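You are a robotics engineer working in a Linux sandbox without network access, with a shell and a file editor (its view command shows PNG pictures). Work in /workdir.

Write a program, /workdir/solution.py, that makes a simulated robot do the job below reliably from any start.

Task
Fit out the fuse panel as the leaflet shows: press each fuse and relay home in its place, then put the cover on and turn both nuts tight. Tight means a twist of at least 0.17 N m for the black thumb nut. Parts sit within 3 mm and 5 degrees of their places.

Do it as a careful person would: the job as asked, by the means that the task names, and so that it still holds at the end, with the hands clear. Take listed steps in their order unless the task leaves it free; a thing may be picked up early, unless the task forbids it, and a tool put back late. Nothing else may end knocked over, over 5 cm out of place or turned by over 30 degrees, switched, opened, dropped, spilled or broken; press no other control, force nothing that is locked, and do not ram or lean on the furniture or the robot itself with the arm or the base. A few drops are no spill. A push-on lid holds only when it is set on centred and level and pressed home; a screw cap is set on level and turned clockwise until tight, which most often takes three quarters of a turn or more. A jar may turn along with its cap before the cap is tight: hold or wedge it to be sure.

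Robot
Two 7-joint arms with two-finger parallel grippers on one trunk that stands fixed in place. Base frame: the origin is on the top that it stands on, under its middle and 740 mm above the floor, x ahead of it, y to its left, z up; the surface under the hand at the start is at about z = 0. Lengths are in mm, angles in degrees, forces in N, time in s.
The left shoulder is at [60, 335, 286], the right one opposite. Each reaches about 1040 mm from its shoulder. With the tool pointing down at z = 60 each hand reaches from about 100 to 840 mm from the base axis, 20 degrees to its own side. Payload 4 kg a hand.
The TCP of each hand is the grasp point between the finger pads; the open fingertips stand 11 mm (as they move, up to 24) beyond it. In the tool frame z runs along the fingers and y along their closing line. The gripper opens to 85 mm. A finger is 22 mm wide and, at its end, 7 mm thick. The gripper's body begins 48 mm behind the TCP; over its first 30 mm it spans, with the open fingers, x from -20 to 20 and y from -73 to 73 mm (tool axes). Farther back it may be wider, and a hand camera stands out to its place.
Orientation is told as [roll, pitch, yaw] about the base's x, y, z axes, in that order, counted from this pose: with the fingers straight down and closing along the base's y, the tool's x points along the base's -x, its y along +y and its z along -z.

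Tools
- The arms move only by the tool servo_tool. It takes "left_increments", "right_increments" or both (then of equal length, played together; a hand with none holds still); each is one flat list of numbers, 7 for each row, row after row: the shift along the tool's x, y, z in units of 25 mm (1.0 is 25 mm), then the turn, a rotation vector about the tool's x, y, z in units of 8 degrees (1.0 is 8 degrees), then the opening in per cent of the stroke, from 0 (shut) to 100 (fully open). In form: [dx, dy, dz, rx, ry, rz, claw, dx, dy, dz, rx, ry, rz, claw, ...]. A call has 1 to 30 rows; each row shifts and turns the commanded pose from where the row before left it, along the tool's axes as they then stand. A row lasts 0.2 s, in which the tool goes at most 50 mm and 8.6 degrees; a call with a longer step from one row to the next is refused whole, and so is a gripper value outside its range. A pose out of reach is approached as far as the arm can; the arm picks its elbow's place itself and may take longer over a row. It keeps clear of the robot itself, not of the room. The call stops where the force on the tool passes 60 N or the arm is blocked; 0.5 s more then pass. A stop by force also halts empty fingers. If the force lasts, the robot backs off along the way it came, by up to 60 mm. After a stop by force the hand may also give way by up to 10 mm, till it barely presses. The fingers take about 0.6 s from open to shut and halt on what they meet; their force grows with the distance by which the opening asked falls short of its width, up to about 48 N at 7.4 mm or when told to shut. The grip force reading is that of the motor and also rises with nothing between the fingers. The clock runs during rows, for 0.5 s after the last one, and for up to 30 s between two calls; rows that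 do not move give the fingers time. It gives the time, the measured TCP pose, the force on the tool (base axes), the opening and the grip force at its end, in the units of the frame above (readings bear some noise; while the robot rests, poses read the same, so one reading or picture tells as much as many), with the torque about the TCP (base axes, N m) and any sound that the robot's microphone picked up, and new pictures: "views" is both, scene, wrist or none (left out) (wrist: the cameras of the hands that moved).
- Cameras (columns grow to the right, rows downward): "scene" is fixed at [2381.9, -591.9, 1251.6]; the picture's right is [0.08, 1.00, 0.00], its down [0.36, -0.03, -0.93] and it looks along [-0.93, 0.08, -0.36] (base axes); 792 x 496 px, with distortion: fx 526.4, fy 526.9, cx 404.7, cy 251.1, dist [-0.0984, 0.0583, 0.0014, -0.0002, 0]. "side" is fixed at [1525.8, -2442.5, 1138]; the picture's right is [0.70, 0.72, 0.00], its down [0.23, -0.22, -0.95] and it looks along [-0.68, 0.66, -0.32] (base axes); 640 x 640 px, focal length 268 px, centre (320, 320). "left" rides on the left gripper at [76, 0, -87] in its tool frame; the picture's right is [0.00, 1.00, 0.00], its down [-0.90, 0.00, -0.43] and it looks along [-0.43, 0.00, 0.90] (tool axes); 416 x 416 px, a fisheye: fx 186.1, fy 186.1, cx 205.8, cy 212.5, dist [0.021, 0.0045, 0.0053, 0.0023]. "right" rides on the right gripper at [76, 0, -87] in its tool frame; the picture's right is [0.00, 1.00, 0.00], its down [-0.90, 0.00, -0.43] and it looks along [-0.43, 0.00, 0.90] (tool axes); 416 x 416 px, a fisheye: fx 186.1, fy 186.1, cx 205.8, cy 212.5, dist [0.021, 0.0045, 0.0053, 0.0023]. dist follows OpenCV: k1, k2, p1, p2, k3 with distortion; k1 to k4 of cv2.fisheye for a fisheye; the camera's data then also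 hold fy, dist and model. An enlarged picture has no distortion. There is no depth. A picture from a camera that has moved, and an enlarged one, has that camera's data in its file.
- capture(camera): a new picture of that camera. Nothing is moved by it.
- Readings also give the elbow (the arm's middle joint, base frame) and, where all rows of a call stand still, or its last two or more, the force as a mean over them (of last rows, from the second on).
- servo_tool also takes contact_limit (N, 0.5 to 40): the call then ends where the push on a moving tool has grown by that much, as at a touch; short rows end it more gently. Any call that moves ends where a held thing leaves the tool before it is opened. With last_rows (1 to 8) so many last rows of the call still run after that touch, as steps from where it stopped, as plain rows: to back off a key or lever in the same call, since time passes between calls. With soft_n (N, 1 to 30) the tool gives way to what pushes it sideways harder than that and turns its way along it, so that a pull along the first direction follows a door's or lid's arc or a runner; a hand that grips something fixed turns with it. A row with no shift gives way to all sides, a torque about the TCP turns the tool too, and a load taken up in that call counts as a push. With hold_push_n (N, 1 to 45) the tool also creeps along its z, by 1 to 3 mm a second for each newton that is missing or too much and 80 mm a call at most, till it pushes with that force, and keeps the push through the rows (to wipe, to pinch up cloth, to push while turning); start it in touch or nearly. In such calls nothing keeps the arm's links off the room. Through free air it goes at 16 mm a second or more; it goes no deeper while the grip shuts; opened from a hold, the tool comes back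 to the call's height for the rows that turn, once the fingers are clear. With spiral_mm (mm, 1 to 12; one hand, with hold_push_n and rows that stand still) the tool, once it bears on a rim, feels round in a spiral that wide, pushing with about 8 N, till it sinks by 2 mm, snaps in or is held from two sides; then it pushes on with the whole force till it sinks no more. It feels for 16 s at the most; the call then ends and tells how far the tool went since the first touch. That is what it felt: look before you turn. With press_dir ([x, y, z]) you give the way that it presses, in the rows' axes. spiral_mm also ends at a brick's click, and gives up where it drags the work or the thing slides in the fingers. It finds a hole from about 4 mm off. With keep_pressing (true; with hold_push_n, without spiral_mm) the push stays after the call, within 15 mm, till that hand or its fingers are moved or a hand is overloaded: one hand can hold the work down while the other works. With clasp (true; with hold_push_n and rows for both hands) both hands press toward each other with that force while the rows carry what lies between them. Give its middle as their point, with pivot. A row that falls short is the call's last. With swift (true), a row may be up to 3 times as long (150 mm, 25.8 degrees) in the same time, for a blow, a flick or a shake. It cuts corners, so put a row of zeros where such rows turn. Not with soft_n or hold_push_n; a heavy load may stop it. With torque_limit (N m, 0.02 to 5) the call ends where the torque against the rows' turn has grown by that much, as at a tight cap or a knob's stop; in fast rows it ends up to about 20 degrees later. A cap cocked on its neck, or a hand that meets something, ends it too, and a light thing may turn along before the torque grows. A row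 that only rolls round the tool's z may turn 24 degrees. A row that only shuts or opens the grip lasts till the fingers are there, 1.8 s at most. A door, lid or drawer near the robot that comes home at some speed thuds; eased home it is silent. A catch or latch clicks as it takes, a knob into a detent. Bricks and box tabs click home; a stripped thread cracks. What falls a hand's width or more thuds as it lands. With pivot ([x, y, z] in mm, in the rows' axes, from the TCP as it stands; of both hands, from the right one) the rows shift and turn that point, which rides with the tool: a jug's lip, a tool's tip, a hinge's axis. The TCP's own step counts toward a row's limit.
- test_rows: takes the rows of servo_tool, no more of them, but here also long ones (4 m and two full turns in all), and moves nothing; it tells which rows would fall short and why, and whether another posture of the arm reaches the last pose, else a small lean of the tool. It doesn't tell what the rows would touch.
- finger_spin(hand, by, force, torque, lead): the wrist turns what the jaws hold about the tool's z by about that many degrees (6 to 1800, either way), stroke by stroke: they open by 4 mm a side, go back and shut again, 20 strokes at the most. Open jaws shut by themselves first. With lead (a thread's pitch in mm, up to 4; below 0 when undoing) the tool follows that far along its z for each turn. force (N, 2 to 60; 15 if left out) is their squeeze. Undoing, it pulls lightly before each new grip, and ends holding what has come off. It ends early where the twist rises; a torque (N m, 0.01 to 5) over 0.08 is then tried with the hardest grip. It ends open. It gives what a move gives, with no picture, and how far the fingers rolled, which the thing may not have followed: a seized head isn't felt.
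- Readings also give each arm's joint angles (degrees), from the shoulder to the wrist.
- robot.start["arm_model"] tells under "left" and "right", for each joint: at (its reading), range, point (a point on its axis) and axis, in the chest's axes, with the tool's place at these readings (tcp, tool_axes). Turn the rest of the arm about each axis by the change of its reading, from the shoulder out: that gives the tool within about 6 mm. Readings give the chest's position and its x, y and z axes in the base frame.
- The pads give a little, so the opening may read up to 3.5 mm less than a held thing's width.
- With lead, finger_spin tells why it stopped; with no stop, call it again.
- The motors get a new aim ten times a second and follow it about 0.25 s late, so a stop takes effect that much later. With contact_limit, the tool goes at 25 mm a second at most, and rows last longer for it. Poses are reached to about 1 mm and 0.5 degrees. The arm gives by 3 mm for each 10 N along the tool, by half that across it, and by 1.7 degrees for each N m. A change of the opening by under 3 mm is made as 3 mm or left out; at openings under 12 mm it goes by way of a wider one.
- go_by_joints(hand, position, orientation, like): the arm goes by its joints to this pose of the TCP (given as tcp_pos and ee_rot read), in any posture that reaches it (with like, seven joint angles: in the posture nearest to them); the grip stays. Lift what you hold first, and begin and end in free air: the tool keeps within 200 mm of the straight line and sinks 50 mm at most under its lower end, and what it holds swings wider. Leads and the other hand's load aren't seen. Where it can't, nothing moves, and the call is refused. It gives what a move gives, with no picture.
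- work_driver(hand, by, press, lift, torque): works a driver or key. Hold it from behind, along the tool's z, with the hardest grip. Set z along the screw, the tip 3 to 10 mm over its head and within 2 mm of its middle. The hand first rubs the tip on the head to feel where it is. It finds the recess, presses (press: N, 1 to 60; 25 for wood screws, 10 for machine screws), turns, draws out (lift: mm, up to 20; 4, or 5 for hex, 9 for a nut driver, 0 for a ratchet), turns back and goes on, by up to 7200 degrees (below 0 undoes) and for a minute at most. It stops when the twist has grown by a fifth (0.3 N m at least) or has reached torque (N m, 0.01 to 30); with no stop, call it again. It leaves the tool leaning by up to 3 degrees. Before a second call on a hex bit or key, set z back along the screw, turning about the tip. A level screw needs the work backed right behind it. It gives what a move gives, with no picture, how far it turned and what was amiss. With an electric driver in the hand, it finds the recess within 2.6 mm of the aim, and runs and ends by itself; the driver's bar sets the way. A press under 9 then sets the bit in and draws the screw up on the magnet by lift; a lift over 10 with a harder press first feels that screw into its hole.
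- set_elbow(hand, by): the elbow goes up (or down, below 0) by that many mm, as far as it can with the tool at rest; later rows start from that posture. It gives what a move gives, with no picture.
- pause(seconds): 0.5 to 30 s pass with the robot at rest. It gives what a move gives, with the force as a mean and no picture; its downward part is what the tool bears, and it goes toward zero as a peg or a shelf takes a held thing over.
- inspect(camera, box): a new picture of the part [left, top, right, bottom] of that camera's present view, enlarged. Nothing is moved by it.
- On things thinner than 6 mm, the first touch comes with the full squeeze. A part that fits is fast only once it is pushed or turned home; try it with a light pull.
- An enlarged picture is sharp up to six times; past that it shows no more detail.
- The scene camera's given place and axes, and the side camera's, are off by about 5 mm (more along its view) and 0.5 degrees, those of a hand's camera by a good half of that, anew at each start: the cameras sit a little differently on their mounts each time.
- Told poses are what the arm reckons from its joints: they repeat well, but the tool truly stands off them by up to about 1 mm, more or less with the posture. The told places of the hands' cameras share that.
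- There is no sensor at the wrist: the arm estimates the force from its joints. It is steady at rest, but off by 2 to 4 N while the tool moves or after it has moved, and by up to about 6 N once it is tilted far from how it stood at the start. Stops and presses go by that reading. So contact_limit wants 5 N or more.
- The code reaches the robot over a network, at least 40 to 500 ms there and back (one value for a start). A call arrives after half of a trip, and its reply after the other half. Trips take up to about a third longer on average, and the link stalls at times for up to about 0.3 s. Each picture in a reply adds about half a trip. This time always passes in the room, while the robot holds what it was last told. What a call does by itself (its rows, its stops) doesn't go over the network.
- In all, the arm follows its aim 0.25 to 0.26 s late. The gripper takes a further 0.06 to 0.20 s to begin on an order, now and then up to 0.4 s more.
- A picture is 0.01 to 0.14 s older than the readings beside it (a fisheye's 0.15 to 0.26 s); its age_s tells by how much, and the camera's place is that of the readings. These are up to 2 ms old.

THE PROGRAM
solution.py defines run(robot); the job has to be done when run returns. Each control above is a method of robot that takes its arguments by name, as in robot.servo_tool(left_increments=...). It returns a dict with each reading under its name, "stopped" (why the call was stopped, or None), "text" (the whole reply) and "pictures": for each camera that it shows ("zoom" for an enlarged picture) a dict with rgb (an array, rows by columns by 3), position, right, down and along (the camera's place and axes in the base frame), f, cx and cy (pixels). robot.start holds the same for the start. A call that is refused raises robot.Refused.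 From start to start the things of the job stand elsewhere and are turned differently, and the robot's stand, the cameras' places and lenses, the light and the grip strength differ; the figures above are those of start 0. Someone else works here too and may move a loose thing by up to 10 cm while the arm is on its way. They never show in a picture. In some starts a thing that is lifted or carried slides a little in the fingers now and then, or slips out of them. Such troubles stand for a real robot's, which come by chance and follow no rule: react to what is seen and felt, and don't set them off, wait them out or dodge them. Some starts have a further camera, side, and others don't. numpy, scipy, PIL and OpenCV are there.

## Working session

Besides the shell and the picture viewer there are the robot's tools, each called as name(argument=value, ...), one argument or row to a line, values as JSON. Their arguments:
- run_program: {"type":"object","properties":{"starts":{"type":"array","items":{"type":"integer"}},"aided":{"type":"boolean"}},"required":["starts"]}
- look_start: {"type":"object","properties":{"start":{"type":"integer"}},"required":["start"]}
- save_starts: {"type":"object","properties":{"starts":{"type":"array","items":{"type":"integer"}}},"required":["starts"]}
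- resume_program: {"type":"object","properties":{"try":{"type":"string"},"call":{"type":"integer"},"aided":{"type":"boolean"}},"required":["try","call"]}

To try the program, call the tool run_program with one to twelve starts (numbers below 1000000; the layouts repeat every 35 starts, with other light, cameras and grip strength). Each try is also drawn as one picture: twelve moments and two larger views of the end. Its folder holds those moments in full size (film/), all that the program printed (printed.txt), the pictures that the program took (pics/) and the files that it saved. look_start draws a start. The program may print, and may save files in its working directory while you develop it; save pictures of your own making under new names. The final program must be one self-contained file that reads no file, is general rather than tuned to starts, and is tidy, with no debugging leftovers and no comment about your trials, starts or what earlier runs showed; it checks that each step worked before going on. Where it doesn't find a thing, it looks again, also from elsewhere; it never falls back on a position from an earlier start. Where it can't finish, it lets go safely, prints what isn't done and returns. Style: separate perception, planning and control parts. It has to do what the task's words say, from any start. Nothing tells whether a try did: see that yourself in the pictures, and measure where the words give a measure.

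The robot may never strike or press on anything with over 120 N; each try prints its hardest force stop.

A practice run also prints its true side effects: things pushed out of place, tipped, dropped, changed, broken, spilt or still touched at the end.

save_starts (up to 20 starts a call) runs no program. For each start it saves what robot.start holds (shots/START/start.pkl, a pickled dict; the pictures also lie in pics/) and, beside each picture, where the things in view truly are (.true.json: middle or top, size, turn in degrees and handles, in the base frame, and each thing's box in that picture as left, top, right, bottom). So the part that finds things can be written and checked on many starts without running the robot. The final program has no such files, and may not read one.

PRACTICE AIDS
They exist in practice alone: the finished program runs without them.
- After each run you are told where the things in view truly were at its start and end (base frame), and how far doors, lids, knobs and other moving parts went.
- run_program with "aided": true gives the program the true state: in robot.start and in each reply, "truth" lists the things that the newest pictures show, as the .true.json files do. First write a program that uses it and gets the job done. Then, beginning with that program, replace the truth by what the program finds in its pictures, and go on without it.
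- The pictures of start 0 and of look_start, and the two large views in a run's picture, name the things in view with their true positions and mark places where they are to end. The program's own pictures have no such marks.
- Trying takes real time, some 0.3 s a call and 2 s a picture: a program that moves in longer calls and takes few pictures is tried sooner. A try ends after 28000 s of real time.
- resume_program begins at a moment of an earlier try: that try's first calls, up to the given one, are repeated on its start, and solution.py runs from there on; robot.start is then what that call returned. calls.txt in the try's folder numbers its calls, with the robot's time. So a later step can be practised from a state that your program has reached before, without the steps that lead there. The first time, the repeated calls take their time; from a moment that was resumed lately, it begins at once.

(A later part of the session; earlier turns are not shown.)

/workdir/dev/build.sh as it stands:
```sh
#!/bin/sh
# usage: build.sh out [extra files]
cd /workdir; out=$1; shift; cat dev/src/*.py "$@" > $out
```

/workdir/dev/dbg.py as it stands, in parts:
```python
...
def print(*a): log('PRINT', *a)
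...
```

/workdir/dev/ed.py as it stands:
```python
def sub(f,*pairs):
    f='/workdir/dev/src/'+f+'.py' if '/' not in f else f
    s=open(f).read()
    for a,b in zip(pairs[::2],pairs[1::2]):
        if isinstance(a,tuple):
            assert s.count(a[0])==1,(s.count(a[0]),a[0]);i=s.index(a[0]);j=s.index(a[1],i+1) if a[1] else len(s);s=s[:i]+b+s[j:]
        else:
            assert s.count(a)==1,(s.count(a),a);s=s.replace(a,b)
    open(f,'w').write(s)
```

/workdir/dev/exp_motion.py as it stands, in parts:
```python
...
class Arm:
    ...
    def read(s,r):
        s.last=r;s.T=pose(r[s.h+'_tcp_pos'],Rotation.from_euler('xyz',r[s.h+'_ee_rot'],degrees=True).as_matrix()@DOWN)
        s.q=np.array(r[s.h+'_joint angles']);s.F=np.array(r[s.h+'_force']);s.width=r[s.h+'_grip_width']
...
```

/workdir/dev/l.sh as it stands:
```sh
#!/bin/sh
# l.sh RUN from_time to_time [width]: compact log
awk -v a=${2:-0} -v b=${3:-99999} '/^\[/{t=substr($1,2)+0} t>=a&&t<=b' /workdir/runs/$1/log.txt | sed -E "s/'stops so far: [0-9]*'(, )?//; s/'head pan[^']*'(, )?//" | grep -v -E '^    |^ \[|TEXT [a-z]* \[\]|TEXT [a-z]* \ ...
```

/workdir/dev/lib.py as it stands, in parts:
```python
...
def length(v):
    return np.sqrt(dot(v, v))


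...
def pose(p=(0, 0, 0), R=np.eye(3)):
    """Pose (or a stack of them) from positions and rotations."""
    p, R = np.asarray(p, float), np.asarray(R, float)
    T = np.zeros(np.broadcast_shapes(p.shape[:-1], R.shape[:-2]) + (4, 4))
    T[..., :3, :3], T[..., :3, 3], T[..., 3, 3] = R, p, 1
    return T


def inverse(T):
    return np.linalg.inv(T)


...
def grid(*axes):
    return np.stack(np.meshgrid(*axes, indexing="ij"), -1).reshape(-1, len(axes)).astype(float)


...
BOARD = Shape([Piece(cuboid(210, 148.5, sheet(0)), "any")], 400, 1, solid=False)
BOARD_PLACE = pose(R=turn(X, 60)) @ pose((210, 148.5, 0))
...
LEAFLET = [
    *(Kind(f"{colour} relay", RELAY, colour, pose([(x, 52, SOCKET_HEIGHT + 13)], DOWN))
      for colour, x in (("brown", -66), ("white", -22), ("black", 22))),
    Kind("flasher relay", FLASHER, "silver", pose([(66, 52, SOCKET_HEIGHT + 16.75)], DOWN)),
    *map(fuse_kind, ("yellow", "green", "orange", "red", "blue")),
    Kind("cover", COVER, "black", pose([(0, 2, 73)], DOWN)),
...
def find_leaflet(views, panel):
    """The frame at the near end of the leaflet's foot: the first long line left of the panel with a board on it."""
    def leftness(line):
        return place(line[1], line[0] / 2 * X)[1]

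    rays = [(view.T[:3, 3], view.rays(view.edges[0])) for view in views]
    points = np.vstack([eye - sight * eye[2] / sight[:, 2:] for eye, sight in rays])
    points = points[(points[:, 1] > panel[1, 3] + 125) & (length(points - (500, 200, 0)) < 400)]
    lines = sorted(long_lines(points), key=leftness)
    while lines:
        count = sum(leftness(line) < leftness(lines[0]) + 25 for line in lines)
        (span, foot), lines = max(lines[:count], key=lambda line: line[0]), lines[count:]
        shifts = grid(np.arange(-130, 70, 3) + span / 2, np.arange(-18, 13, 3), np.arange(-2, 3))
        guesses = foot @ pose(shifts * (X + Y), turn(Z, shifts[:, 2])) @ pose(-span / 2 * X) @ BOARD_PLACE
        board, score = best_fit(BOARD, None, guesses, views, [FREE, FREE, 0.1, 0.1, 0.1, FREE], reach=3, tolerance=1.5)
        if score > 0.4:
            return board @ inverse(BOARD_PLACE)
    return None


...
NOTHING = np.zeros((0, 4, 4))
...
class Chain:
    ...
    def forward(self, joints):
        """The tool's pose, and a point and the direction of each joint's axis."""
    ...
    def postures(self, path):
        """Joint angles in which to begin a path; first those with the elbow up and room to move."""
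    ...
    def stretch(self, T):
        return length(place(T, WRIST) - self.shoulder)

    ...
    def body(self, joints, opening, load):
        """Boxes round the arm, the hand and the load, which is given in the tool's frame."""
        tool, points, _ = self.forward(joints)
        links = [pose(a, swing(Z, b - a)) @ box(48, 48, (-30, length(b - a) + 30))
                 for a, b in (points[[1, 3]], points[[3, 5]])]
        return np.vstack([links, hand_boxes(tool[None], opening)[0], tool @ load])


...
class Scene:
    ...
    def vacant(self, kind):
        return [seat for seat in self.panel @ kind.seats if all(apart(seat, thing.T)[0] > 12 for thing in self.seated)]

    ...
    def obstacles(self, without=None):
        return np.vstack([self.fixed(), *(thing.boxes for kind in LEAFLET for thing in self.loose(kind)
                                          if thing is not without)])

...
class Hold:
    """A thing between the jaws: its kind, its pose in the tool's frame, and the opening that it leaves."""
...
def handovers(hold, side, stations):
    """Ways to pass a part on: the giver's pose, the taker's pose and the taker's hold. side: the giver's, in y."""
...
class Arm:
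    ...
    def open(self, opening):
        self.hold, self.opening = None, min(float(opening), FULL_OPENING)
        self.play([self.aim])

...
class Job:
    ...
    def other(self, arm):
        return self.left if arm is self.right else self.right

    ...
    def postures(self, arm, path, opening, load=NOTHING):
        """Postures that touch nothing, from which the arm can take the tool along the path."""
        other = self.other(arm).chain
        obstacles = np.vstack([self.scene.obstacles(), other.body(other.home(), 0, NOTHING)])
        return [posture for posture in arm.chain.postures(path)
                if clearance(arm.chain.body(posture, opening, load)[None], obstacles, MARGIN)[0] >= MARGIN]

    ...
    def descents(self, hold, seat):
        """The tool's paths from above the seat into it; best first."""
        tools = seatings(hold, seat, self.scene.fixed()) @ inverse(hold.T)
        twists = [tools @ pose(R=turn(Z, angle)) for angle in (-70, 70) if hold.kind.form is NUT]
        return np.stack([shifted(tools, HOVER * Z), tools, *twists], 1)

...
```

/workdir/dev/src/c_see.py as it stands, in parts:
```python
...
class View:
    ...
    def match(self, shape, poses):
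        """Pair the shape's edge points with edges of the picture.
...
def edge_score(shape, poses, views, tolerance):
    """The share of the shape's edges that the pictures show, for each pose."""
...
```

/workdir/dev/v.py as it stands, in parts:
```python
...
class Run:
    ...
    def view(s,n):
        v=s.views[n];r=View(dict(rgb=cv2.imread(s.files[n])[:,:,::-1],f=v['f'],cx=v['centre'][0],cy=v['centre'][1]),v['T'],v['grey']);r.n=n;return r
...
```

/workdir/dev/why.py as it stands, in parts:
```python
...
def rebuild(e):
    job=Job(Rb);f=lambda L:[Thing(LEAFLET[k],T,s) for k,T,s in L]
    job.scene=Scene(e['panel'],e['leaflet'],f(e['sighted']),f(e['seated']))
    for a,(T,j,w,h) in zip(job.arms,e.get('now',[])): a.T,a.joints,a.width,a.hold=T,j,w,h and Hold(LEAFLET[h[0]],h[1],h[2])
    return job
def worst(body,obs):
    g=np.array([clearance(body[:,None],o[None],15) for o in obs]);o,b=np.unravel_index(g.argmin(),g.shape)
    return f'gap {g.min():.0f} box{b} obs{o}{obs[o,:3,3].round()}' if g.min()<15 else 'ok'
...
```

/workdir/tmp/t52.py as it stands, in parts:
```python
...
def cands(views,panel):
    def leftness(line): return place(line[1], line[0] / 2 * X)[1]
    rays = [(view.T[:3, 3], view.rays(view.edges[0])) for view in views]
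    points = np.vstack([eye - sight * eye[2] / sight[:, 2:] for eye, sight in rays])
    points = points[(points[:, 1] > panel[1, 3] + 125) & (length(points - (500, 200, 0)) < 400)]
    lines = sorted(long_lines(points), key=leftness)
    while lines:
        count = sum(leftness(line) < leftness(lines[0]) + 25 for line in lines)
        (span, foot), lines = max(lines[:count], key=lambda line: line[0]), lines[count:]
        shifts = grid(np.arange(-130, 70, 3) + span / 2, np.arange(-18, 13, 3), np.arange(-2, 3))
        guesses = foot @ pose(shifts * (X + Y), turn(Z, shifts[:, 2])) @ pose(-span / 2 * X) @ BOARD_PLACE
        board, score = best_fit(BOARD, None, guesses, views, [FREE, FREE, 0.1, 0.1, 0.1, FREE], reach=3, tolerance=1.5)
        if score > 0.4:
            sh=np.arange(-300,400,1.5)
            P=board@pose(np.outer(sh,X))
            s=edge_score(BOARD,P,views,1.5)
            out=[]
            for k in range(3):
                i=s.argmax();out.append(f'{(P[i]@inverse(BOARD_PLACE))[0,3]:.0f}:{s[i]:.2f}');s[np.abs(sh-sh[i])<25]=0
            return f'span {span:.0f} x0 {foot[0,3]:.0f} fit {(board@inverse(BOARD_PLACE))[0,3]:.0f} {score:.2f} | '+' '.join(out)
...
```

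```bash
cd /workdir/dev; sed -n 1,125p src/b_models.py
```

```text
# ======================================================================================
# Models: what the things of the job look like and where they belong
# ======================================================================================


def cuboid(x, y, z):
    return grid(extent(x), extent(y), extent(z))


def drum(radius, z, sides=36):
    ring = radius * turn(Z, np.arange(sides) * 360 / sides) @ X
    return np.vstack([ring + level * Z for level in extent(z)])


def blade(at, yaw, width, reach):
    """Corners of a flat contact with a tapered tip."""
    corners = np.vstack([cuboid(width / 2, 0.4, (0, reach - 1.8)), cuboid(width / 2 - 1.2, 0.2, [reach])])
    return place(pose(at, turn(Z, yaw)), corners)


def sheet(z):
    return z - 0.02, z + 0.02


@dataclass
class Piece:
    """The convex hull of some corners, grown by a rounding. No colour means the thing's own."""
    corners: np.ndarray
    colour: str = None
    rounding: float = 0.0
    creases: bool = False

    @cached_property
    def hull(self):
        return ConvexHull(self.corners)

    @cached_property
    def edges(self):
        """Points along the edges, with the edge's direction and the normals on either side."""
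        normals, rows = self.hull.equations[:, :3], []
        for i, neighbours in enumerate(self.hull.neighbors):
            for j in neighbours:
                if i < j and normals[i] @ normals[j] < 0.9999:
                    a, b = self.corners[np.intersect1d(*self.hull.simplices[[i, j]])]
                    n = round(length(b - a) / 0.7)
                    rows += [(a + (b - a) * (k + 0.5) / n, unit(b - a), *normals[[i, j]]) for k in range(n)]
        return np.swapaxes(rows, 0, 1)

    @cached_property
    def skin(self):
        """Points spread over the faces, with their normals."""
        random = np.random.default_rng(0)
        triangles = self.corners[self.hull.simplices]
        area = length(np.cross(triangles[:, 1] - triangles[:, 0], triangles[:, 2] - triangles[:, 0]))
        chosen = random.choice(len(area), int(12 * area.sum() ** 0.3), p=area / area.sum())
        points = np.einsum("nk,nki->ni", random.dirichlet([1, 1, 1], len(chosen)), triangles[chosen])
        return points, self.hull.equations[chosen, :3]

    def outline(self, eye, margin=0.0):
        """Points and directions of the edges that show from the eye."""
        points, tangents, left, right = self.edges
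        sees_left, sees_right = dot(left, eye - points) > 0, dot(right, eye - points) > 0
        rim = sees_left != sees_right
        crease = sees_left & sees_right & (dot(left, right) < 0.6) & self.creases
        outward = unit(np.cross(tangents, eye - points))
        outward *= np.sign(dot(outward, left + right))[:, None]
        points = points + (self.rounding + margin) * np.where(rim[:, None], outward, unit(left + right))
        return np.c_[points, tangents][rim | crease]

    def hides(self, points, eye):
        planes = np.unique(self.hull.equations.round(5), axis=0)
        outside = points @ planes[:, :3].T + planes[:, 3] - self.rounding
        slope = unit(eye - points) @ planes[:, :3].T + 1e-9
        crossing = -outside / slope
        return np.where(slope < 0, crossing, 0.1).max(1) < np.where(slope > 0, crossing, np.inf).min(1)


class Shape:
    """Pieces, with a sample of the edges and faces that show from each of many directions."""

    def __init__(self, pieces, samples=80, directions=500, solid=True):
        self.pieces, self.samples, self.solid = pieces, samples, solid
        heights = np.linspace(-1, 1, directions)
        round_about = turn(Z, 137.508 * np.arange(len(heights))) @ X
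        self.directions = round_about * np.sqrt(1 - heights**2)[:, None] + np.outer(heights, Z)
        self.corners = np.vstack([piece.corners for piece in pieces])
        self.pins = [piece for piece in pieces if piece.colour == "brass"]
        self.colours = list(dict.fromkeys(piece.colour for piece in pieces)) + ["not brass"] * bool(self.pins)

    @cached_property
    def aspects(self):
        return [np.array(table, np.float32) for table in zip(*map(self.aspect, 170 * self.directions))]

    def aspect(self, eye):
        edges, faces = [], [(0, 0, 0, -1)]
        for piece in self.pieces:
            points, normals = piece.skin
            points = points[(dot(normals, eye - points) > 0) & (piece.colour != "any")]
            colour = np.full(len(points), self.colours.index(piece.colour))
            for found, rows in ((edges, piece.outline(eye)), (faces, np.c_[points, colour])):
                for other in self.pieces:
                    if other is not piece and self.solid:
                        rows = rows[~other.hides(rows[:, :3], eye)]
                found += list(rows)
        for pin in self.pins:
            beside = pin.outline(eye, margin=1.2)[:, :3]
            for other in self.pins:
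                beside = beside[~other.hides(2 * beside - eye, eye)]
            faces += [(*point, len(self.colours) - 1) for point in beside]
        edges, faces = np.array(edges), np.array(faces)
        apparent = np.cumsum(length(np.cross(edges[:, 3:], eye - edges[:, :3])))
        return (edges[np.searchsorted(apparent, np.linspace(0, apparent[-1], self.samples))],
                faces[np.linspace(0, len(faces) - 1, self.samples).astype(int)])

    def seen_from(self, eye, poses):
        """For each pose: edge rows (point, direction) and face rows (point, colour number)."""
        toward = np.einsum("ni,nij->nj", eye - poses[:, :3, 3], poses[:, :3, :3])
        nearest = np.argmax(toward @ self.directions.T, axis=1)
        return [table[nearest] for table in self.aspects]


@dataclass(eq=False)
class Pinch:
    """A way to hold a thing: the jaws close along the frame's y, and must cover a share of the contacts."""
    frame: np.ndarray
```

```bash
cd /workdir/dev; python - <<'E'
s=open('../tmp/t52.py').read()
s=s.replace("s=edge_score(BOARD,P,views,1.5)","s=np.mean(np.any([m[3]&(length(m[2])<2) for m in (v.match(BOARD,P) for v in views)],0),1)")
open('../tmp/t53.py','w').write(s)
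E
(./py ../tmp/t53.py 051 > ../tmp/o1.txt &  ./py ../tmp/t53.py '04[69]' > ../tmp/o2.txt; wait); cat ../tmp/o1.txt ../tmp/o2.txt | cut -d' ' -f1,6-
```

```text
157 fit 114 0.64 | 217:0.44 114:0.38 333:0.35
158 fit 281 0.76 | 283:0.41 178:0.35 391:0.35
164 fit 351 0.86 | 351:0.50 246:0.33 389:0.32
165 fit 270 0.72 | 261:0.49 156:0.37 373:0.36
178 fit 291 0.82 | 291:0.45 404:0.34 189:0.33
180 fit 432 0.87 | 430:0.39 541:0.33 513:0.31
182 fit 269 0.74 | 260:0.52 372:0.37 155:0.36
184 fit 173 0.73 | 173:0.50 139:0.38 201:0.34
185 fit 252 0.80 | 252:0.46 365:0.34 147:0.34
186 fit 313 0.81 | 302:0.46 199:0.39 250:0.36
187 fit 3 0.65 | 213:0.55 105:0.37 188:0.37
188 fit 319 0.79 | 309:0.45 204:0.36 282:0.34
127 fit 224 0.74 | 215:0.52 112:0.38 169:0.36
128 fit 340 0.83 | 327:0.45 225:0.34 440:0.34
134 fit 310 0.78 | 310:0.46 203:0.34 285:0.34
136 fit 373 0.84 | 373:0.47 348:0.34 265:0.34
137 fit 438 0.77 | 437:0.40 546:0.34 332:0.32
138 fit 351 0.87 | 351:0.51 245:0.33 324:0.32
140 fit 349 0.84 | 337:0.47 302:0.35 235:0.34
142 fit 209 0.74 | 200:0.51 175:0.36 105:0.35
144 fit 290 0.76 | 281:0.47 394:0.35 177:0.34
146 fit 253 0.73 | 252:0.41 148:0.38 220:0.36
148 fit 235 0.72 | 235:0.52 127:0.38 342:0.36
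154 fit 244 0.72 | 235:0.52 347:0.40 130:0.36
155 fit 267 0.71 | 266:0.42 161:0.38 378:0.37
156 fit 428 0.89 | 426:0.41 538:0.34 464:0.31
159 fit 425 0.85 | 416:0.42 311:0.34 525:0.34
161 fit 317 0.82 | 314:0.45 203:0.35 417:0.34
163 fit 331 0.80 | 328:0.46 289:0.34 227:0.34
166 fit 289 0.78 | 279:0.43 176:0.38 252:0.37
168 fit 314 0.74 | 312:0.44 422:0.36 209:0.35
170 fit 269 0.73 | 263:0.43 157:0.37 376:0.36
171 fit 372 0.84 | 374:0.47 266:0.33 347:0.31
176 fit 244 0.75 | 244:0.51 348:0.37 131:0.35
181 fit 255 0.73 | 254:0.41 149:0.38 365:0.36
189 fit 246 0.71 | 237:0.51 348:0.40 134:0.36
```

```bash
cd /workdir; cat > tmp/e.py <<'E'
from ed import *
sub('c_see','''        if score > 0.4:
            return board @ inverse(BOARD_PLACE)
''','''        if score > 0.4:  # printed lines can pass for its ends, so it is slid to where most of its outline shows
            slid = board @ pose(np.outer(np.arange(-300, 300, 1.5), X))
            matches = [view.match(BOARD, slid) for view in views]
            shown = np.any([inside & (length(offsets) < 2) for _, _, offsets, inside in matches], 0)
            return slid[shown.sum(1).argmax()] @ inverse(BOARD_PLACE)
''')
sub('d_plan','''for a, b in (points[[1, 3]], points[[3, 5]])]''','''for a, b in ((0.8 * points[1] + 0.2 * points[3], points[3]), points[[3, 5]])]''')
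E
dev/py tmp/e.py; dev/build.sh dev/lib.py; python dev/s.py 051 184 2500
```

```text
051_start184 [5641s c2687] S.rrrr@..p.rrp..p.d.<1213s c578 thud>
   [1213s c578|yellow fuse] the yellow fuse slipped from the left hand.S.
   [1440s c700|green fuse] the green fuse is no longer where it was.l.d...dr.ddddd
   [2309s c1131|red fuse] no good hold on the red fuse.lddddd!lddddd!lddddd!lddddd!lddddd!.lr.drr.ddddd!lddddd!lddddd!lddddd!lddddd!lddddd!l
   [5641s c2687|red fuse] Not done: 1 x red fuse, 1 x cover, 2 x thumb nut
```

```bash
cd /workdir; dev/l.sh 051_start184 1950 2200 210 | head -60; grep -n "==== FIT" runs/051_start184/log.txt | cut -c1-80
```

```text
[1952s c961] TEXT right ['hardest press of base, trunk or arm so far: 36 N']
[1953s c962] TEXT right ['hardest press of base, trunk or arm so far: 36 N']
[1954s c963] TEXT right ['hardest press of base, trunk or arm so far: 36 N']
[1961s c965] TEXT right ['hardest press of base, trunk or arm so far: 36 N']
[1962s c966] TEXT right ['hardest press of base, trunk or arm so far: 36 N']
[1969s c968] TEXT right ['hardest press of base, trunk or arm so far: 36 N']
[1970s c969] TEXT right ['hardest press of base, trunk or arm so far: 36 N']
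[1970s c970] locate v 227 0.80 [360 -219.] <orange fuse [360.3 -218.8 4. ] up[0 1. 0.] s=0.55>
[1970s c970] PICK <orange fuse [360.3 -218.8 4. ] up[0 1. 0.] s=0.55> [600.1 -135.1 34.8]
[1976s c971] TEXT right ['hardest press of base, trunk or arm so far: 36 N']
[1977s c972] TEXT left ['hardest press of base, trunk or arm so far: 36 N']
[1978s c973] TEXT left ['hardest press of base, trunk or arm so far: 36 N']
[1987s c974] TEXT left ['hardest press of base, trunk or arm so far: 36 N']
[1988s c975] TEXT left ['hardest press of base, trunk or arm so far: 36 N']
[1988s c976] refine v 230 [-0.17 0.61 0 0 0 0.08] 0.64
[1990s c977] TEXT left ['hardest press of base, trunk or arm so far: 36 N']
[1990s c977] settle [360.2 -218.3 34.4]
[1991s c978] TEXT left ['hardest press of base, trunk or arm so far: 36 N']
[1991s c978] feel [0 0 -10.1] 8 -> False L [360.4 -218.4 23.8] F [-1.4 1.7 0.5] w 41.6
[1993s c979] TEXT left ['hardest press of base, trunk or arm so far: 36 N']
[1993s c979] shut hold[0.1 0 19.8]z[1. 0 -0.]w29.2 16.1 42.2 -> None L [360.2 -218.6 24.4] F [-1.7 1.6 0.8] w 28.8
[1996s c980] TEXT left ['hardest press of base, trunk or arm so far: 36 N']
[1996s c980] feel [0 0 30.] 25 5 -> False L [360.6 -218.5 54.8] F [-2.3 -0.4 -0.1] w 28.8
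[1998s c981] TEXT left ['hardest press of base, trunk or arm so far: 36 N']
[1998s c981] feel [0 0 30.] 25 5 -> False L [360.5 -217.9 84.4] F [-1.4 0.2 -2. ] w 28.8
[1998s c981] HAND_OVER L [600.1 -135.1 34.8]
[1998s c981] REFUSED the left arm refused: it found no way there; nothing moved [61. 54. -1. 61. 1. 64. 88.] [42. 45. 1. 100 -89. 33. -53.]
[2004s c982] TEXT left ['hardest press of base, trunk or arm so far: 36 N']
[2014s c983] TEXT left ['hardest press of base, trunk or arm so far: 36 N']
[2015s c984] TEXT left ['hardest press of base, trunk or arm so far: 36 N']
[2015s c985] refine v 231 [3.22 0.04 2.29 0.08 4.1 0.12] 0.71
[2015s c985] refine v 231 [1.48 0.01 5.11 0 -0.23 0.21] 0.74
[2019s c986] TEXT right ['hardest press of base, trunk or arm so far: 36 N']
[2020s c987] TEXT right ['hardest press of base, trunk or arm so far: 36 N']
[2023s c988] TEXT right ['hardest press of base, trunk or arm so far: 36 N']
[2023s c988] feel [0.1 19.8 -16.9] 9 -> False R [419.6 -233.9 98.4] F [0.4 -0.4 -1.2] w 24.4
[2024s c989] TEXT right ['hardest press of base, trunk or arm so far: 36 N']
[2024s c989] shut hold[0 0 19.3]z[0 0 1.]w8.9 5.4 10.4 -> None R [419.6 -233.7 97.9] F [-0.2 1. -0.5] w 9.2
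[2025s c990] TEXT left ['hardest press of base, trunk or arm so far: 36 N']
[2026s c991] TEXT left ['hardest press of base, trunk or arm so far: 36 N']
[2028s c992] TEXT left ['hardest press of base, trunk or arm so far: 36 N']
[2028s c993] refine v 232 [-0.28 0.42 -1.12 -0.08 0.79 -0.03] 0.62
[2030s c994] TEXT left ['hardest press of base, trunk or arm so far: 36 N']
[2032s c995] TEXT left ['hardest press of base, trunk or arm so far: 36 N']
[2036s c996] TEXT left ['hardest press of base, trunk or arm so far: 36 N']
[2036s c996] PLUG_IN R [600.1 -135.1 34.8]
[2038s c997] TEXT right ['hardest press of base, trunk or arm so far: 36 N']
[2041s c998] TEXT right ['hardest press of base, trunk or arm so far: 36 N']
[2042s c999] TEXT right ['hardest press of base, trunk or arm so far: 36 N']
[2042s c1000] refine v 233 [0.04 -0.19 0 0 0 0 ] 0.81
[2042s c1001] refine v 234 [-0.26 -0.42 0.23 -0.12 -0.09 -0.12] 0.53
[2045s c1002] TEXT right ['hardest press of base, trunk or arm so far: 36 N']
[2045s c1002] settle [599.7 -136.1 69.8]
[2048s c1003] TEXT right ['hardest press of base, trunk or arm so far: 36 N'
[2048s c1003] feel [0 0 -24.7] 10 -> True R [600 -136.5 58.8] F [0 2.1 1.1] w 8.8
[2049s c1004] TEXT right ['hardest press of base, trunk or arm so far: 36 N']
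[2050s c1005] TEXT right ['hardest press of base, trunk or arm so far: 36 N']
[2051s c1006] TEXT right ['hardest press of base, trunk or arm so far: 36 N']
[2052s c1007] TEXT right ['heard: snap', 'hardest press of base, trunk or arm so far: 36 N'] [0.8 0.9 23.2]
[2053s c1008] TEXT right ['hardest press of base, trunk or arm so far: 36 N']
4:[214s c111] ==== FIT brown relay [463.9 -37.4  37. ] real 423 [ 12.  58.   1. 
34:[412s c176] ==== FIT white relay [507.9 -37.3  37. ] real 647 [35. 36. -1. 93
58:[505s c224] ==== FIT black relay [551.9 -37.2  37. ] real 752 [ -6.  14.   3.
122:[624s c286] ==== FIT flasher relay [595.9 -37.1  40.7] real 890 [30. 43.  0.
209:[761s c353] ==== FIT yellow fuse [460.  -89.4  34.8] real 1065 [28. 47. -1. 
275:[857s c405] ==== FIT yellow fuse [572.  -89.2  34.8] real 1164 [  33.   33. 
361:[982s c473] ==== FIT yellow fuse [ 488.1 -135.3   34.8] real 1306 [  28.   4
463:[1159s c555] ==== FIT yellow fuse [ 544.1 -135.2   34.8] real 1489 [  26.   
572:[1397s c684] ==== FIT green fuse [516.  -89.3  34.8] real 1751 [  23.   39. 
659:[1550s c758] ==== FIT green fuse [600.  -89.1  34.8] real 1901 [  29.   37. 
757:[1696s c836] ==== FIT green fuse [ 460.1 -135.4   34.8] real 2055 [  25.   4
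823:[1795s c888] ==== FIT orange fuse [544.  -89.2  34.8] real 2167 [  28.   31.
886:[1901s c937] ==== FIT orange fuse [ 600.1 -135.1   34.8] real 2285 [  28.   
980:[2056s c1010] ==== FIT red fuse [ 516.1 -135.3   34.8] real 2449 [  21.   44
1952:[3619s c1770] ==== FIT blue fuse [488.  -89.3  34.8] real 3936 [  24.   24.
2026:[3744s c1830] ==== FIT blue fuse [ 572.1 -135.2   34.8] real 4078 [  32.   
2135:[3963s c1916] ==== FIT red fuse [ 516.1 -135.3   34.8] real 4310 [  23.   4
```

View /workdir/runs/051_start184/film.png

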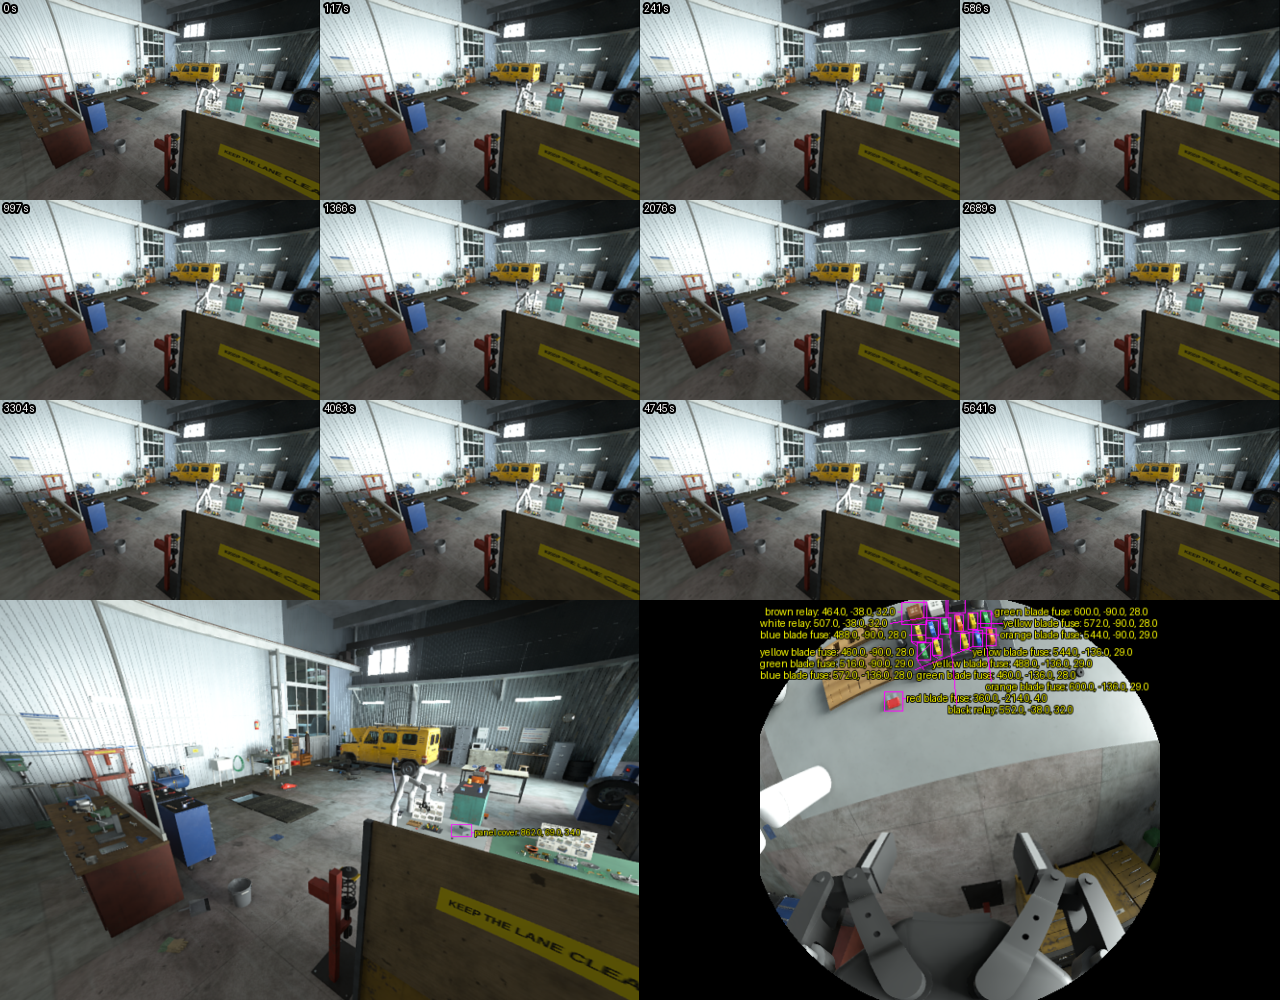

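```bash
cd /workdir; grep -c "hardest press" runs/0[45]*/log.txt | grep -v ":0"; n=$(grep -n -m1 "hardest press" runs/051_start184/log.txt | cut -d: -f1); sed -n "$((n-8)),$((n+8))p" runs/051_start184/log.txt | cut -c1-220; echo; dev/l.sh 051_start184 2056 2200 210 | grep -v "hardest" | head -40
```

```text
runs/051_start184/log.txt:1985
[519s c234] PICK <black relay [574.3  54.8  13.6] up[-1.    0.01  0.01] s=0.65> [551.9 -37.2  37. ]
[532s c238]    refine v 84 [ 0.2  -0.2  -0.    0.    0.   -0.18] 0.62
[534s c239]    settle [574.3  54.8  53.8] [ 0.   0.  22.1] -> None L [573.9  54.6  53.7] F [-0.8  0.9 -2.1] w 41.6
[536s c240]    feel [  0.1  -0.1 -25.6] 8 -> False L [573.9  54.7  28.1] F [-2.3  1.2 -1.6] w 41.6
[537s c241]    shut hold[-0.4  0.  14.5]z[ 1.   -0.   -0.01]w28.0 15.4 41.0 -> None L [573.9  54.7  28.3] F [-2.2  1.2 -1.4] w 28.0
[539s c242]    feel [ 0.  0. 30.] 25 5 -> False L [574.5  54.5  57.9] F [-0.7  0.5 -2.2] w 28.0
[542s c243]    feel [ 0.  0. 30.] 25 5 -> False L [574.   54.6  88. ] F [-0.3  0.5 -3.2] w 28.0
[542s c243] HAND_OVER L [551.9 -37.2  37. ]
[556s c245]    TEXT left ['the left upper arm leant on something, up to 36 N', 'hardest press of base, trunk or arm so far: 36 N']
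[558s c246]    TEXT left ['hardest press of base, trunk or arm so far: 36 N']
[558s c247]    refine v 85 [-0.59 -0.04  0.48  0.07  2.57 -0.64] 0.68
[558s c247]    refine v 85 [-0.92 -0.04  0.69  0.02  2.48 -0.59] 0.69
[564s c248]    TEXT right ['hardest press of base, trunk or arm so far: 36 N']
[565s c249]    TEXT right ['hardest press of base, trunk or arm so far: 36 N']
[568s c250]    TEXT right ['hardest press of base, trunk or arm so far: 36 N']
[568s c250]    feel [ -0.3  19.2 -17.5] 9 -> False R [ 420.4 -235.4  103.7] F [ 0.9 -1.7 -0.6] w 44.4
[569s c251]    TEXT right ['hardest press of base, trunk or arm so far: 36 N']

[2056s c1010] ==== FIT red fuse [516.1 -135.3 34.8] real 2449 [21. 44. 4. 77. -4. 58. -107.] [-6. 14. 3. 86. -1. 80 -60.]
[2083s c1021] locate v 235 0.30 [487. -262.] <red fuse [487.5 -261.3 4.9] up[0 1. -0.] s=0.53>
[2083s c1021] PICK <red fuse [487.5 -261.3 4.9] up[0 1. -0.] s=0.53> [516.1 -135.3 34.8]
[2094s c1026] refine v 238 [0.1 -0.17 0 0 0 -0.11] 0.59
[2096s c1027] settle [487.6 -261.5 35.3]
[2097s c1028] feel [0 0 -10.1] 8 -> False R [487.5 -261.7 25. ] F [0.2 1.1 1.6] w 42.8
[2099s c1029] shut hold[0.2 0 20.1]z[1. 0 0.]w29.2 16.1 42.2 -> None R [487.6 -261.7 25.3] F [0.2 1. 1.7] w 28.8
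[2101s c1030] feel [0 0 30.] 25 5 -> False R [487.8 -261.7 55.3] F [0.7 0.6 -0.3] w 28.8
[2103s c1031] feel [0 0 30.] 25 5 -> False R [487.5 -261.5 85.5] F [-1.1 -0.2 -0.4] w 28.8
[2103s c1031] HAND_OVER R [516.1 -135.3 34.8]
[2103s c1031] SET_DOWN R
[2110s c1033] feel [0 0 -67.8] 6 -> True R [360.2 -220.5 25.3] F [1. 1.4 1.3] w 28.8
[2141s c1045] locate v 239 0.80 [360 -220.] <red fuse [360.4 -220.2 3.9] up[0 1. -0.] s=0.61>
[2141s c1045] PICK <red fuse [360.4 -220.2 3.9] up[0 1. -0.] s=0.61> [516.1 -135.3 34.8]
[2148s c1049] refine v 242 [-0.19 1.02 0 0 0 -0.1 ] 0.62
[2150s c1050] settle [360.2 -219.2 34.4]
[2151s c1051] feel [0 0 -10.1] 8 -> False R [359.8 -219. 23.9] F [0.1 0.5 0.6] w 43.6
[2153s c1052] shut hold[0.2 0 20 ]z[-1. 0 0.]w29.2 16.1 42.2 -> None R [360 -218.9 24.3] F [0.2 0.5 0.8] w 28.8
[2155s c1053] feel [0 0 30.] 25 5 -> False R [360 -219. 54.3] F [0.8 0.4 0.1] w 28.8
[2157s c1054] feel [0 0 30.] 25 5 -> False R [360.4 -219.4 84.6] F [0.7 1. -0.3] w 28.8
[2157s c1054] HAND_OVER R [516.1 -135.3 34.8]
[2157s c1054] SET_DOWN R
[2163s c1056] feel [0 0 -67.9] 6 -> True R [359.9 -220 24. ] F [-0.6 1.4 0.5] w 28.8
[2177s c1068] locate v 243 0.80 [360 -220.] <red fuse [359.9 -220.8 4. ] up[0 1. 0.] s=0.62>
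[2177s c1068] PICK <red fuse [359.9 -220.8 4. ] up[0 1. 0.] s=0.62> [516.1 -135.3 34.8]
[2184s c1072] refine v 246 [-0.09 0.41 0 0 0 0 ] 0.61
[2186s c1073] settle [359.7 -220.4 34.5]
[2187s c1074] feel [0 0 -10.1] 8 -> False R [359.8 -220.6 24.2] F [-0.1 0.5 1.1] w 43.6
[2189s c1075] shut hold[-0.2 0 20.2]z[-1. 0 -0.]w29.2 16.1 42.2 -> None R [359.7 -220.6 24.3] F [-0.2 0.6 1.1] w 28.8
[2191s c1076] feel [0 0 30.] 25 5 -> False R [360 -220.5 54.7] F [0.1 0.6 0.7] w 28.8
[2193s c1077] feel [0 0 30.] 25 5 -> False R [359.7 -220.2 84.5] F [-0.9 0.7 -1.2] w 28.8
[2193s c1077] HAND_OVER R [516.1 -135.3 34.8]
[2193s c1077] SET_DOWN R
[2199s c1079] feel [0 0 -67.6] 6 -> True R [360.2 -220.6 24.2] F [-0.8 1.7 0.8] w 28.8
```

```bash
cd /workdir; sed -n '243,250p' runs/051_start184/calls.txt | cut -c1-330; cat dev/src/e_arm.py
```

```text
243 541.5 s servo_tool
244 542.9 s go_by_joints
245 556.3 s go_by_joints
246 557.6 s pause
247 557.9 s inspect
248 563.8 s go_by_joints
249 565.4 s servo_tool
250 567.5 s servo_tool
# ======================================================================================
# Control: one arm with its camera
# ======================================================================================

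STIFFNESS = 2.0  # about so many N for each mm that the tool is held back


class Setback(Exception):
    """A step did not go as planned."""


class Refusal(Setback):
    """The robot refused a call, and nothing moved."""


class Arm:
    def __init__(self, robot, side):
        start = robot.start
        self.robot, self.side = robot, side
        self.sign = 1 if side == "left" else -1
        self.chain = Chain(start["arm_model"][side], pose(start["chest position"], np.transpose(start["chest axes"])))
        self.lens = start["pictures"][side]
        self.mount = np.eye(4)  # the camera's true pose in its told frame
        self.base = np.eye(4)  # takes this arm's told poses to those that both arms agree on
        self.calibrated = False
        self.grey = None  # the table's colour in this camera
        self.opening = FULL_OPENING
        self.hold = None
        self.still = True
        self.trail = deque(maxlen=5)  # the last postures from which it has travelled
        self.snapped = False  # whether something has been heard to snap in since the jaws took hold
        self.note(start)
        self.aim = self.T  # the commanded pose, from which rows count
        self.idle_force = self.force  # what the force read when the tool was last known to be free

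    def note(self, reply):
        R = Rotation.from_euler("xyz", reply[f"{self.side}_ee_rot"], degrees=True).as_matrix() @ DOWN
        self.T = self.base @ pose(reply[f"{self.side}_tcp_pos"], R)
        self.joints = np.array(reply[f"{self.side}_joint angles"], float)
        self.force = np.array(reply[f"{self.side}_force"], float)
        self.width = reply[f"{self.side}_grip_width"]
        self.stopped, self.text = reply["stopped"], reply["text"]

    def call(self, control, **arguments):
        """Have the robot do something with this arm, and check that what it holds is still there."""
        try:
            self.note(control(**arguments))
        except self.robot.Refused as refusal:
            raise Refusal(f"the {self.side} arm refused: {refusal}") from refusal
        self.still = False
        self.snapped |= "snap" in self.text
        if self.stopped:
            self.aim = self.T
        if self.hold and self.width < max(self.hold.width - 5, self.opening + 0.5):
            kind, self.hold, self.aim = self.hold.kind, None, self.T
            raise Setback(f"the {kind.name} slipped from the {self.side} hand")

    @property
    def load(self):
        return self.hold.boxes if self.hold else NOTHING

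    @property
    def dazzled(self):
        return self.grey.max() > 235

    def serves(self, seat):
        return self.chain.reaches(shifted(seat, (HOVER + 20) * Z))

    def proud(self, seat):
        """How far the held thing is above its seat."""
        return (self.T @ self.hold.T - seat)[2, 3]

    def play(self, path, **options):
        """Take the tool through the poses, one row each. Returns why it was stopped, if it was."""
        for first in range(0, len(path), 30):
            poses = np.array([self.aim, *path[first:first + 30]])
            steps = inverse(poses[:-1]) @ poses[1:]
            rows = np.c_[steps[:, :3, 3] / 25, rotvec(steps[:, :3, :3]) / 8,
                         np.full(len(steps), 100 * self.opening / FULL_OPENING)]
            self.call(self.robot.servo_tool, **{f"{self.side}_increments": rows.ravel().round(5).tolist()}, **options)
            if self.stopped:
                break
            self.aim = poses[-1]
        return self.stopped

    def move(self, goal):
        """Go straight to a pose through free air. A loaded arm may swing or sag, so it gets time, then another go."""
        for attempt in range(3):
            if attempt == 2:
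                self.aim = self.T
            self.play(line(self.aim, goal))
            distance, angle = apart(self.T, goal)
            if distance < 6 and angle < 3:
                return
            if self.stopped or length(self.force) > 20:
                break
        self.aim = self.T
        raise Setback(f"the {self.side} arm fell short by {distance:.0f} mm and {angle:.0f} degrees")

    def swing_to(self, goal, posture):
        """Go to a pose by the joints. Where that is refused, rows take the tool a part of the same way first."""
        told = inverse(self.base) @ goal
        angles = Rotation.from_matrix(told[:3, :3] @ DOWN).as_euler("xyz", degrees=True)
        for share in (0.25, 0.35, 0.5, 1):
            self.trail.append(self.joints)
            try:
                self.call(self.robot.go_by_joints, hand=self.side, position=told[:3, 3].tolist(),
                          orientation=angles.tolist(), like=posture.tolist())
                if self.stopped or max(apart(self.T, goal)) > 15:
                    raise Setback(f"the {self.side} arm was held up on its way")
                self.aim = goal
                return
            except Refusal:
                change = share * (posture - self.joints)
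                track = np.linspace(self.joints, self.joints + change, int(np.abs(change).sum() / 3) + 2)[1:]
                self.play([self.chain.forward(joints)[0] for joints in track])
        self.move(goal)

    def settle(self, goal, points, tolerance=0.45):
        """Bring points of the tool over their places at the goal; the joints move in steps, so it takes some goes."""
        self.move(goal)
        random = np.random.default_rng(0)
        for attempt in range(8):
            if length((place(goal, points) - place(self.T, points)) * (X + Y)).max() < tolerance * (1 + attempt / 8):
                break
            dither = random.uniform(-0.3, 0.3) * Z
            self.play([nudged(shifted(self.aim, dither), 0.6 * difference(goal, self.T))])
        self.idle_force = self.force

    def feel(self, shift, force, step=2.0):
        """Shift the tool until it is pushed back with the force. Returns whether it was."""
        count = int(length(shift) / step) + 1
        return bool(self.play(shifted(self.aim, np.outer(np.arange(1, count + 1) / count, shift)), contact_limit=force))

    def ease(self):
        """Give way until the tool bears on nothing, so that it is where it is aimed."""
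        for _ in range(8):
            strain = self.force - self.idle_force
            if length(strain) < 5:
                break
            self.play([shifted(self.aim, strain * [0.7, 0.7, 1] / STIFFNESS)] * 2)
        self.aim = self.T

    def press(self, force, rocking=0):
        """Push straight down, up to the force, then ease off. Returns whether something snapped in.

        Under load the arm gives way outward, which would cock a part, so the aim is drawn in against that.
        """
        slant = -Z - 0.3 * self.chain.facing(self.T)[0]
        for _ in range(14):
            strain = self.force - self.idle_force
            if self.snapped or strain[2] > force:
                break
            more = min(0.6 * (force + 3 - strain[2]), 11)
            if self.play([shifted(self.aim, (more * slant + 0.7 * strain * (X + Y)) / STIFFNESS)] * 2):
                break
        if rocking and not self.stopped and not self.snapped:
            self.play(shifted(self.aim, rocking * turn(Z, np.arange(0, 720, 45)) @ X))
        self.play(line(self.aim, self.T))
        self.ease()
        return self.snapped

    def bear_down(self, path, force, **options):
        self.play(path, hold_push_n=force, press_dir=(-self.T[2, :3]).tolist(), **options)
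        self.ease()

    def feel_round(self, width, force):
        """Feel for a hole in a spiral, bearing down, and press into it."""
        self.bear_down([self.aim] * 3, force, spiral_mm=width)

    def rub(self, shift, force):
        """Shift the tool along a surface while it bears down on it."""
        self.bear_down(shifted(self.aim, np.outer(np.linspace(-0.15, 1, 30).clip(0), shift)), force,
                       contact_limit=force + 15)

    def open(self, opening):
        self.hold, self.opening = None, min(float(opening), FULL_OPENING)
        self.play([self.aim])

    def shut(self, hold, narrowest, widest):
        """Shut the jaws on a thing and check that it is between them."""
        if hold.endwise:  # the full squeeze could drive the contacts into the pad
            self.open(hold.width - 3)
        if not hold.endwise or self.width < hold.width - 2.2:
            self.open(0)
        self.snapped = False
        if not narrowest < self.width < widest:
            raise Setback(f"the {self.side} jaws shut to {self.width:.1f} mm on the {hold.kind.name}")
        self.hold = hold if -3.5 < self.width - hold.width < 1.5 else Hold(hold.kind, hold.T, self.width, square=False)

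    def look(self, target, radius):
        """An enlarged picture of what lies within the radius of the target."""
        def camera_pose(picture):
            axes = np.transpose([picture["right"], picture["down"], picture["along"]])
            return self.base @ pose(picture["position"], rotation(rotvec(axes)))

        if not self.still:
            self.call(self.robot.pause, seconds=0.5)
            self.still = True
        lens = self.lens
        x, y, z = place(inverse(self.T @ pose(CAMERA, turn(Y, -25.5) @ turn(Z, 90)) @ self.mount), target)
        rim = np.clip((np.array([x, y]) + radius * spins(4)[:, :2, 0]) / max(z, 1), -4, 4)
        matrix = np.array([[lens["f"], 0, lens["cx"]], [0, lens["fy"], lens["cy"]], [0, 0, 1]])
        pixels = cv2.fisheye.distortPoints(rim[None], matrix, np.array(lens["dist"], float))[0]
        size = np.array(lens["rgb"].shape[1::-1])
        corners = *np.clip(pixels.min(0), 0, size - 20), *np.clip(pixels.max(0), 20, size)
        picture = self.robot.inspect(camera=self.side, box=[round(v) for v in corners])["pictures"]["zoom"]
        if self.grey is None:
            self.grey = np.percentile(picture["rgb"], 60, axis=(0, 1))
        return View(picture, camera_pose(picture) @ self.mount, self.grey)
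```

```bash
cd /workdir/dev; cat > ../tmp/t54.py <<'E'
from why import *
r=Run('/workdir/keep/051_start184')
S=[e for e in r.events if e['tag']=='state']
e=S[2];job=rebuild(e);print(e['panel'][:3,3],e['leaflet'][:3,3])
v=[v for v in r.views if v['n']==85][0];print(v['tool'])
L=job.left
for p in L.chain.postures([v['tool']]):
    print(p.round(),L.chain.forward(p)[1][[3,5]].ravel().round(),worst(L.chain.body(p,28,NOTHING),job.scene.obstacles()))
v=[v for v in r.views if v['n']==84][0];print(v['tool'])
for p in L.chain.postures([v['tool']])[:2]:
    print(p.round(),L.chain.forward(p)[1][[3,5]].ravel().round(),worst(L.chain.body(p,28,NOTHING),job.scene.obstacles()))
e=S[13];job=rebuild(e);kind=[k for k in LEAFLET if k.name=='red fuse'][0];seat=job.scene.vacant(kind)[0]
hold=Hold(kind,pose((0,0,20),np.c_[Y,Z,X]),29.2)
print([p.frame[:3,1] for p in kind.form.pinches],hold.passable)
for giver in job.arms:
    taker=job.other(giver)
    for giving,taking,h in handovers(hold,giver.sign,grid([420,490],[job.scene.panel[1,3]-130],[90,140])):
        gp,tp=[giving, giving @ pose(-100 * Z)], [taking @ pose(-120 * Z), taking]
        print(giver.side,giving[:3,3],giver.chain.stretch(gp[1]).round(),taker.chain.stretch(tp[0]).round(),len(job.postures(giver,gp,29)),len(taker.chain.postures(tp)),len(job.postures(taker,tp,9)),[len(job.postures(taker,p,9)) for p in job.descents(h,seat)],[(p.round(),worst(taker.chain.body(p,9,NOTHING),job.scene.obstacles())) for p in taker.chain.postures(tp)[:1]])
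E
./py ../tmp/t54.py; ls ../runs/051_start184/film | head -20
```

```text
[530.  -89.3   0. ] [173.3 115.1  -0.2]
[[  -0.     1.    -0.   420.1]
 [   0.7   -0.    -0.7 -209.5]
 [  -0.7   -0.    -0.7  100.1]
 [   0.     0.     0.     1. ]]
[ 42.  46.   1.  99. -89.  33. -53.] [289. 130. 577. 421.  11. 318.] ok
[ 29.  48. -19.  99. -79.  20. -56.] [335. 182. 567. 421.  11. 318.] ok
[ 18.  54. -39.  98. -42.   8. -85.] [384. 233. 537. 421.  10. 318.] gap 13 box0 obs35[354. 278. 111.]
[ 55.  48.  22. 100. -96.  46. -54.] [243.  77. 568. 421.  11. 318.] ok
[  67.   52.   42.  100. -102.   60.  -57.] [198.  23. 539. 421.  11. 318.] ok
[[ -0.8  -0.7   0.  573.5]
 [ -0.7   0.8  -0.   55.4]
 [ -0.   -0.   -1.   88.2]
 [  0.    0.    0.    1. ]]
[ 29.  48.   1.  74.  -1.  57. 112.] [338. 184. 565. 572.  56. 398.] gap 15 box0 obs35[354. 278. 111.]
[ 16.  51. -23.  73.  21.  60.  97.] [373. 244. 553. 572.  57. 398.] ok
[array([-1.,  0.,  0.]), array([0., 1., 0.]), array([0., 0., 1.])] True
right [ 420.  -233.4  104.1] 423.0 448.0 6 5 5 [0, 0] [(array([ -6.,  51., -66., 106.,  34.,  18., 116.]), 'ok')]
right [ 420.  -233.4  104.1] 423.0 448.0 6 6 6 [0, 0] [(array([ 34.,  32.,   1., 107., -74.,  39.,  27.]), 'ok')]
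right [ 420.  -233.4  154.1] 438.0 464.0 6 5 5 [0, 0] [(array([ -9.,  48., -71., 102.,  29.,  25., 117.]), 'ok')]
right [ 420.  -233.4  154.1] 438.0 464.0 6 6 6 [0, 0] [(array([ 34.,  27.,   1., 104., -65.,  42.,  15.]), 'ok')]
right [ 490.  -233.4  104.1] 484.0 506.0 6 5 5 [0, 0] [(array([ -7.,  58., -67.,  93.,  31.,  28., 125.]), 'ok')]
right [ 490.  -233.4  104.1] 484.0 506.0 6 6 6 [0, 0] [(array([ 29.,  38.,   1.,  95., -65.,  44.,  20.]), 'ok')]
right [ 490.  -233.4  154.1] 498.0 521.0 6 5 5 [0, 0] [(array([ -8.,  55., -72.,  90.,  30.,  34., 123.]), 'ok')]
right [ 490.  -233.4  154.1] 498.0 521.0 6 6 6 [0, 0] [(array([ 29.,  33.,   1.,  92., -59.,  48.,  11.]), 'ok')]
left [ 420.  -205.1  104.1] 452.0 432.0 5 6 6 [6, 6] [(array([-29.,  30.,   1., 110., -41.,  72.,  55.]), 'ok')]
left [ 420.  -205.1  104.1] 452.0 432.0 5 5 5 [6, 6] [(array([ -29.,   30.,    1.,  110.,  -41.,   72., -125.]), 'ok')]
left [ 420.  -205.1  154.1] 467.0 449.0 5 6 6 [6, 6] [(array([-29.,  25.,   1., 106., -39.,  78.,  49.]), 'ok')]
left [ 420.  -205.1  154.1] 467.0 449.0 5 5 5 [6, 6] [(array([ -29.,   25.,    1.,  106.,  -39.,   78., -131.]), 'ok')]
left [ 490.  -205.1  104.1] 510.0 493.0 4 6 6 [6, 6] [(array([-25.,  36.,   1.,  97., -42.,  75.,  48.]), 'ok')]
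left [ 490.  -205.1  104.1] 510.0 493.0 4 5 5 [6, 6] [(array([ -25.,   36.,    1.,   97.,  -42.,   75., -132.]), 'ok')]
left [ 490.  -205.1  154.1] 523.0 507.0 5 6 6 [6, 6] [(array([-25.,  32.,   1.,  94., -41.,  81.,  43.]), 'ok')]
left [ 490.  -205.1  154.1] 523.0 507.0 5 5 5 [6, 6] [(array([ -25.,   32.,    1.,   94.,  -41.,   81., -137.]), 'ok')]
00_0s.png
01_117s.png
02_241s.png
03_586s.png
04_997s.png
05_1366s.png
06_2076s.png
07_2689s.png
08_3304s.png
09_4063s.png
10_4745s.png
11_5641s.png
```

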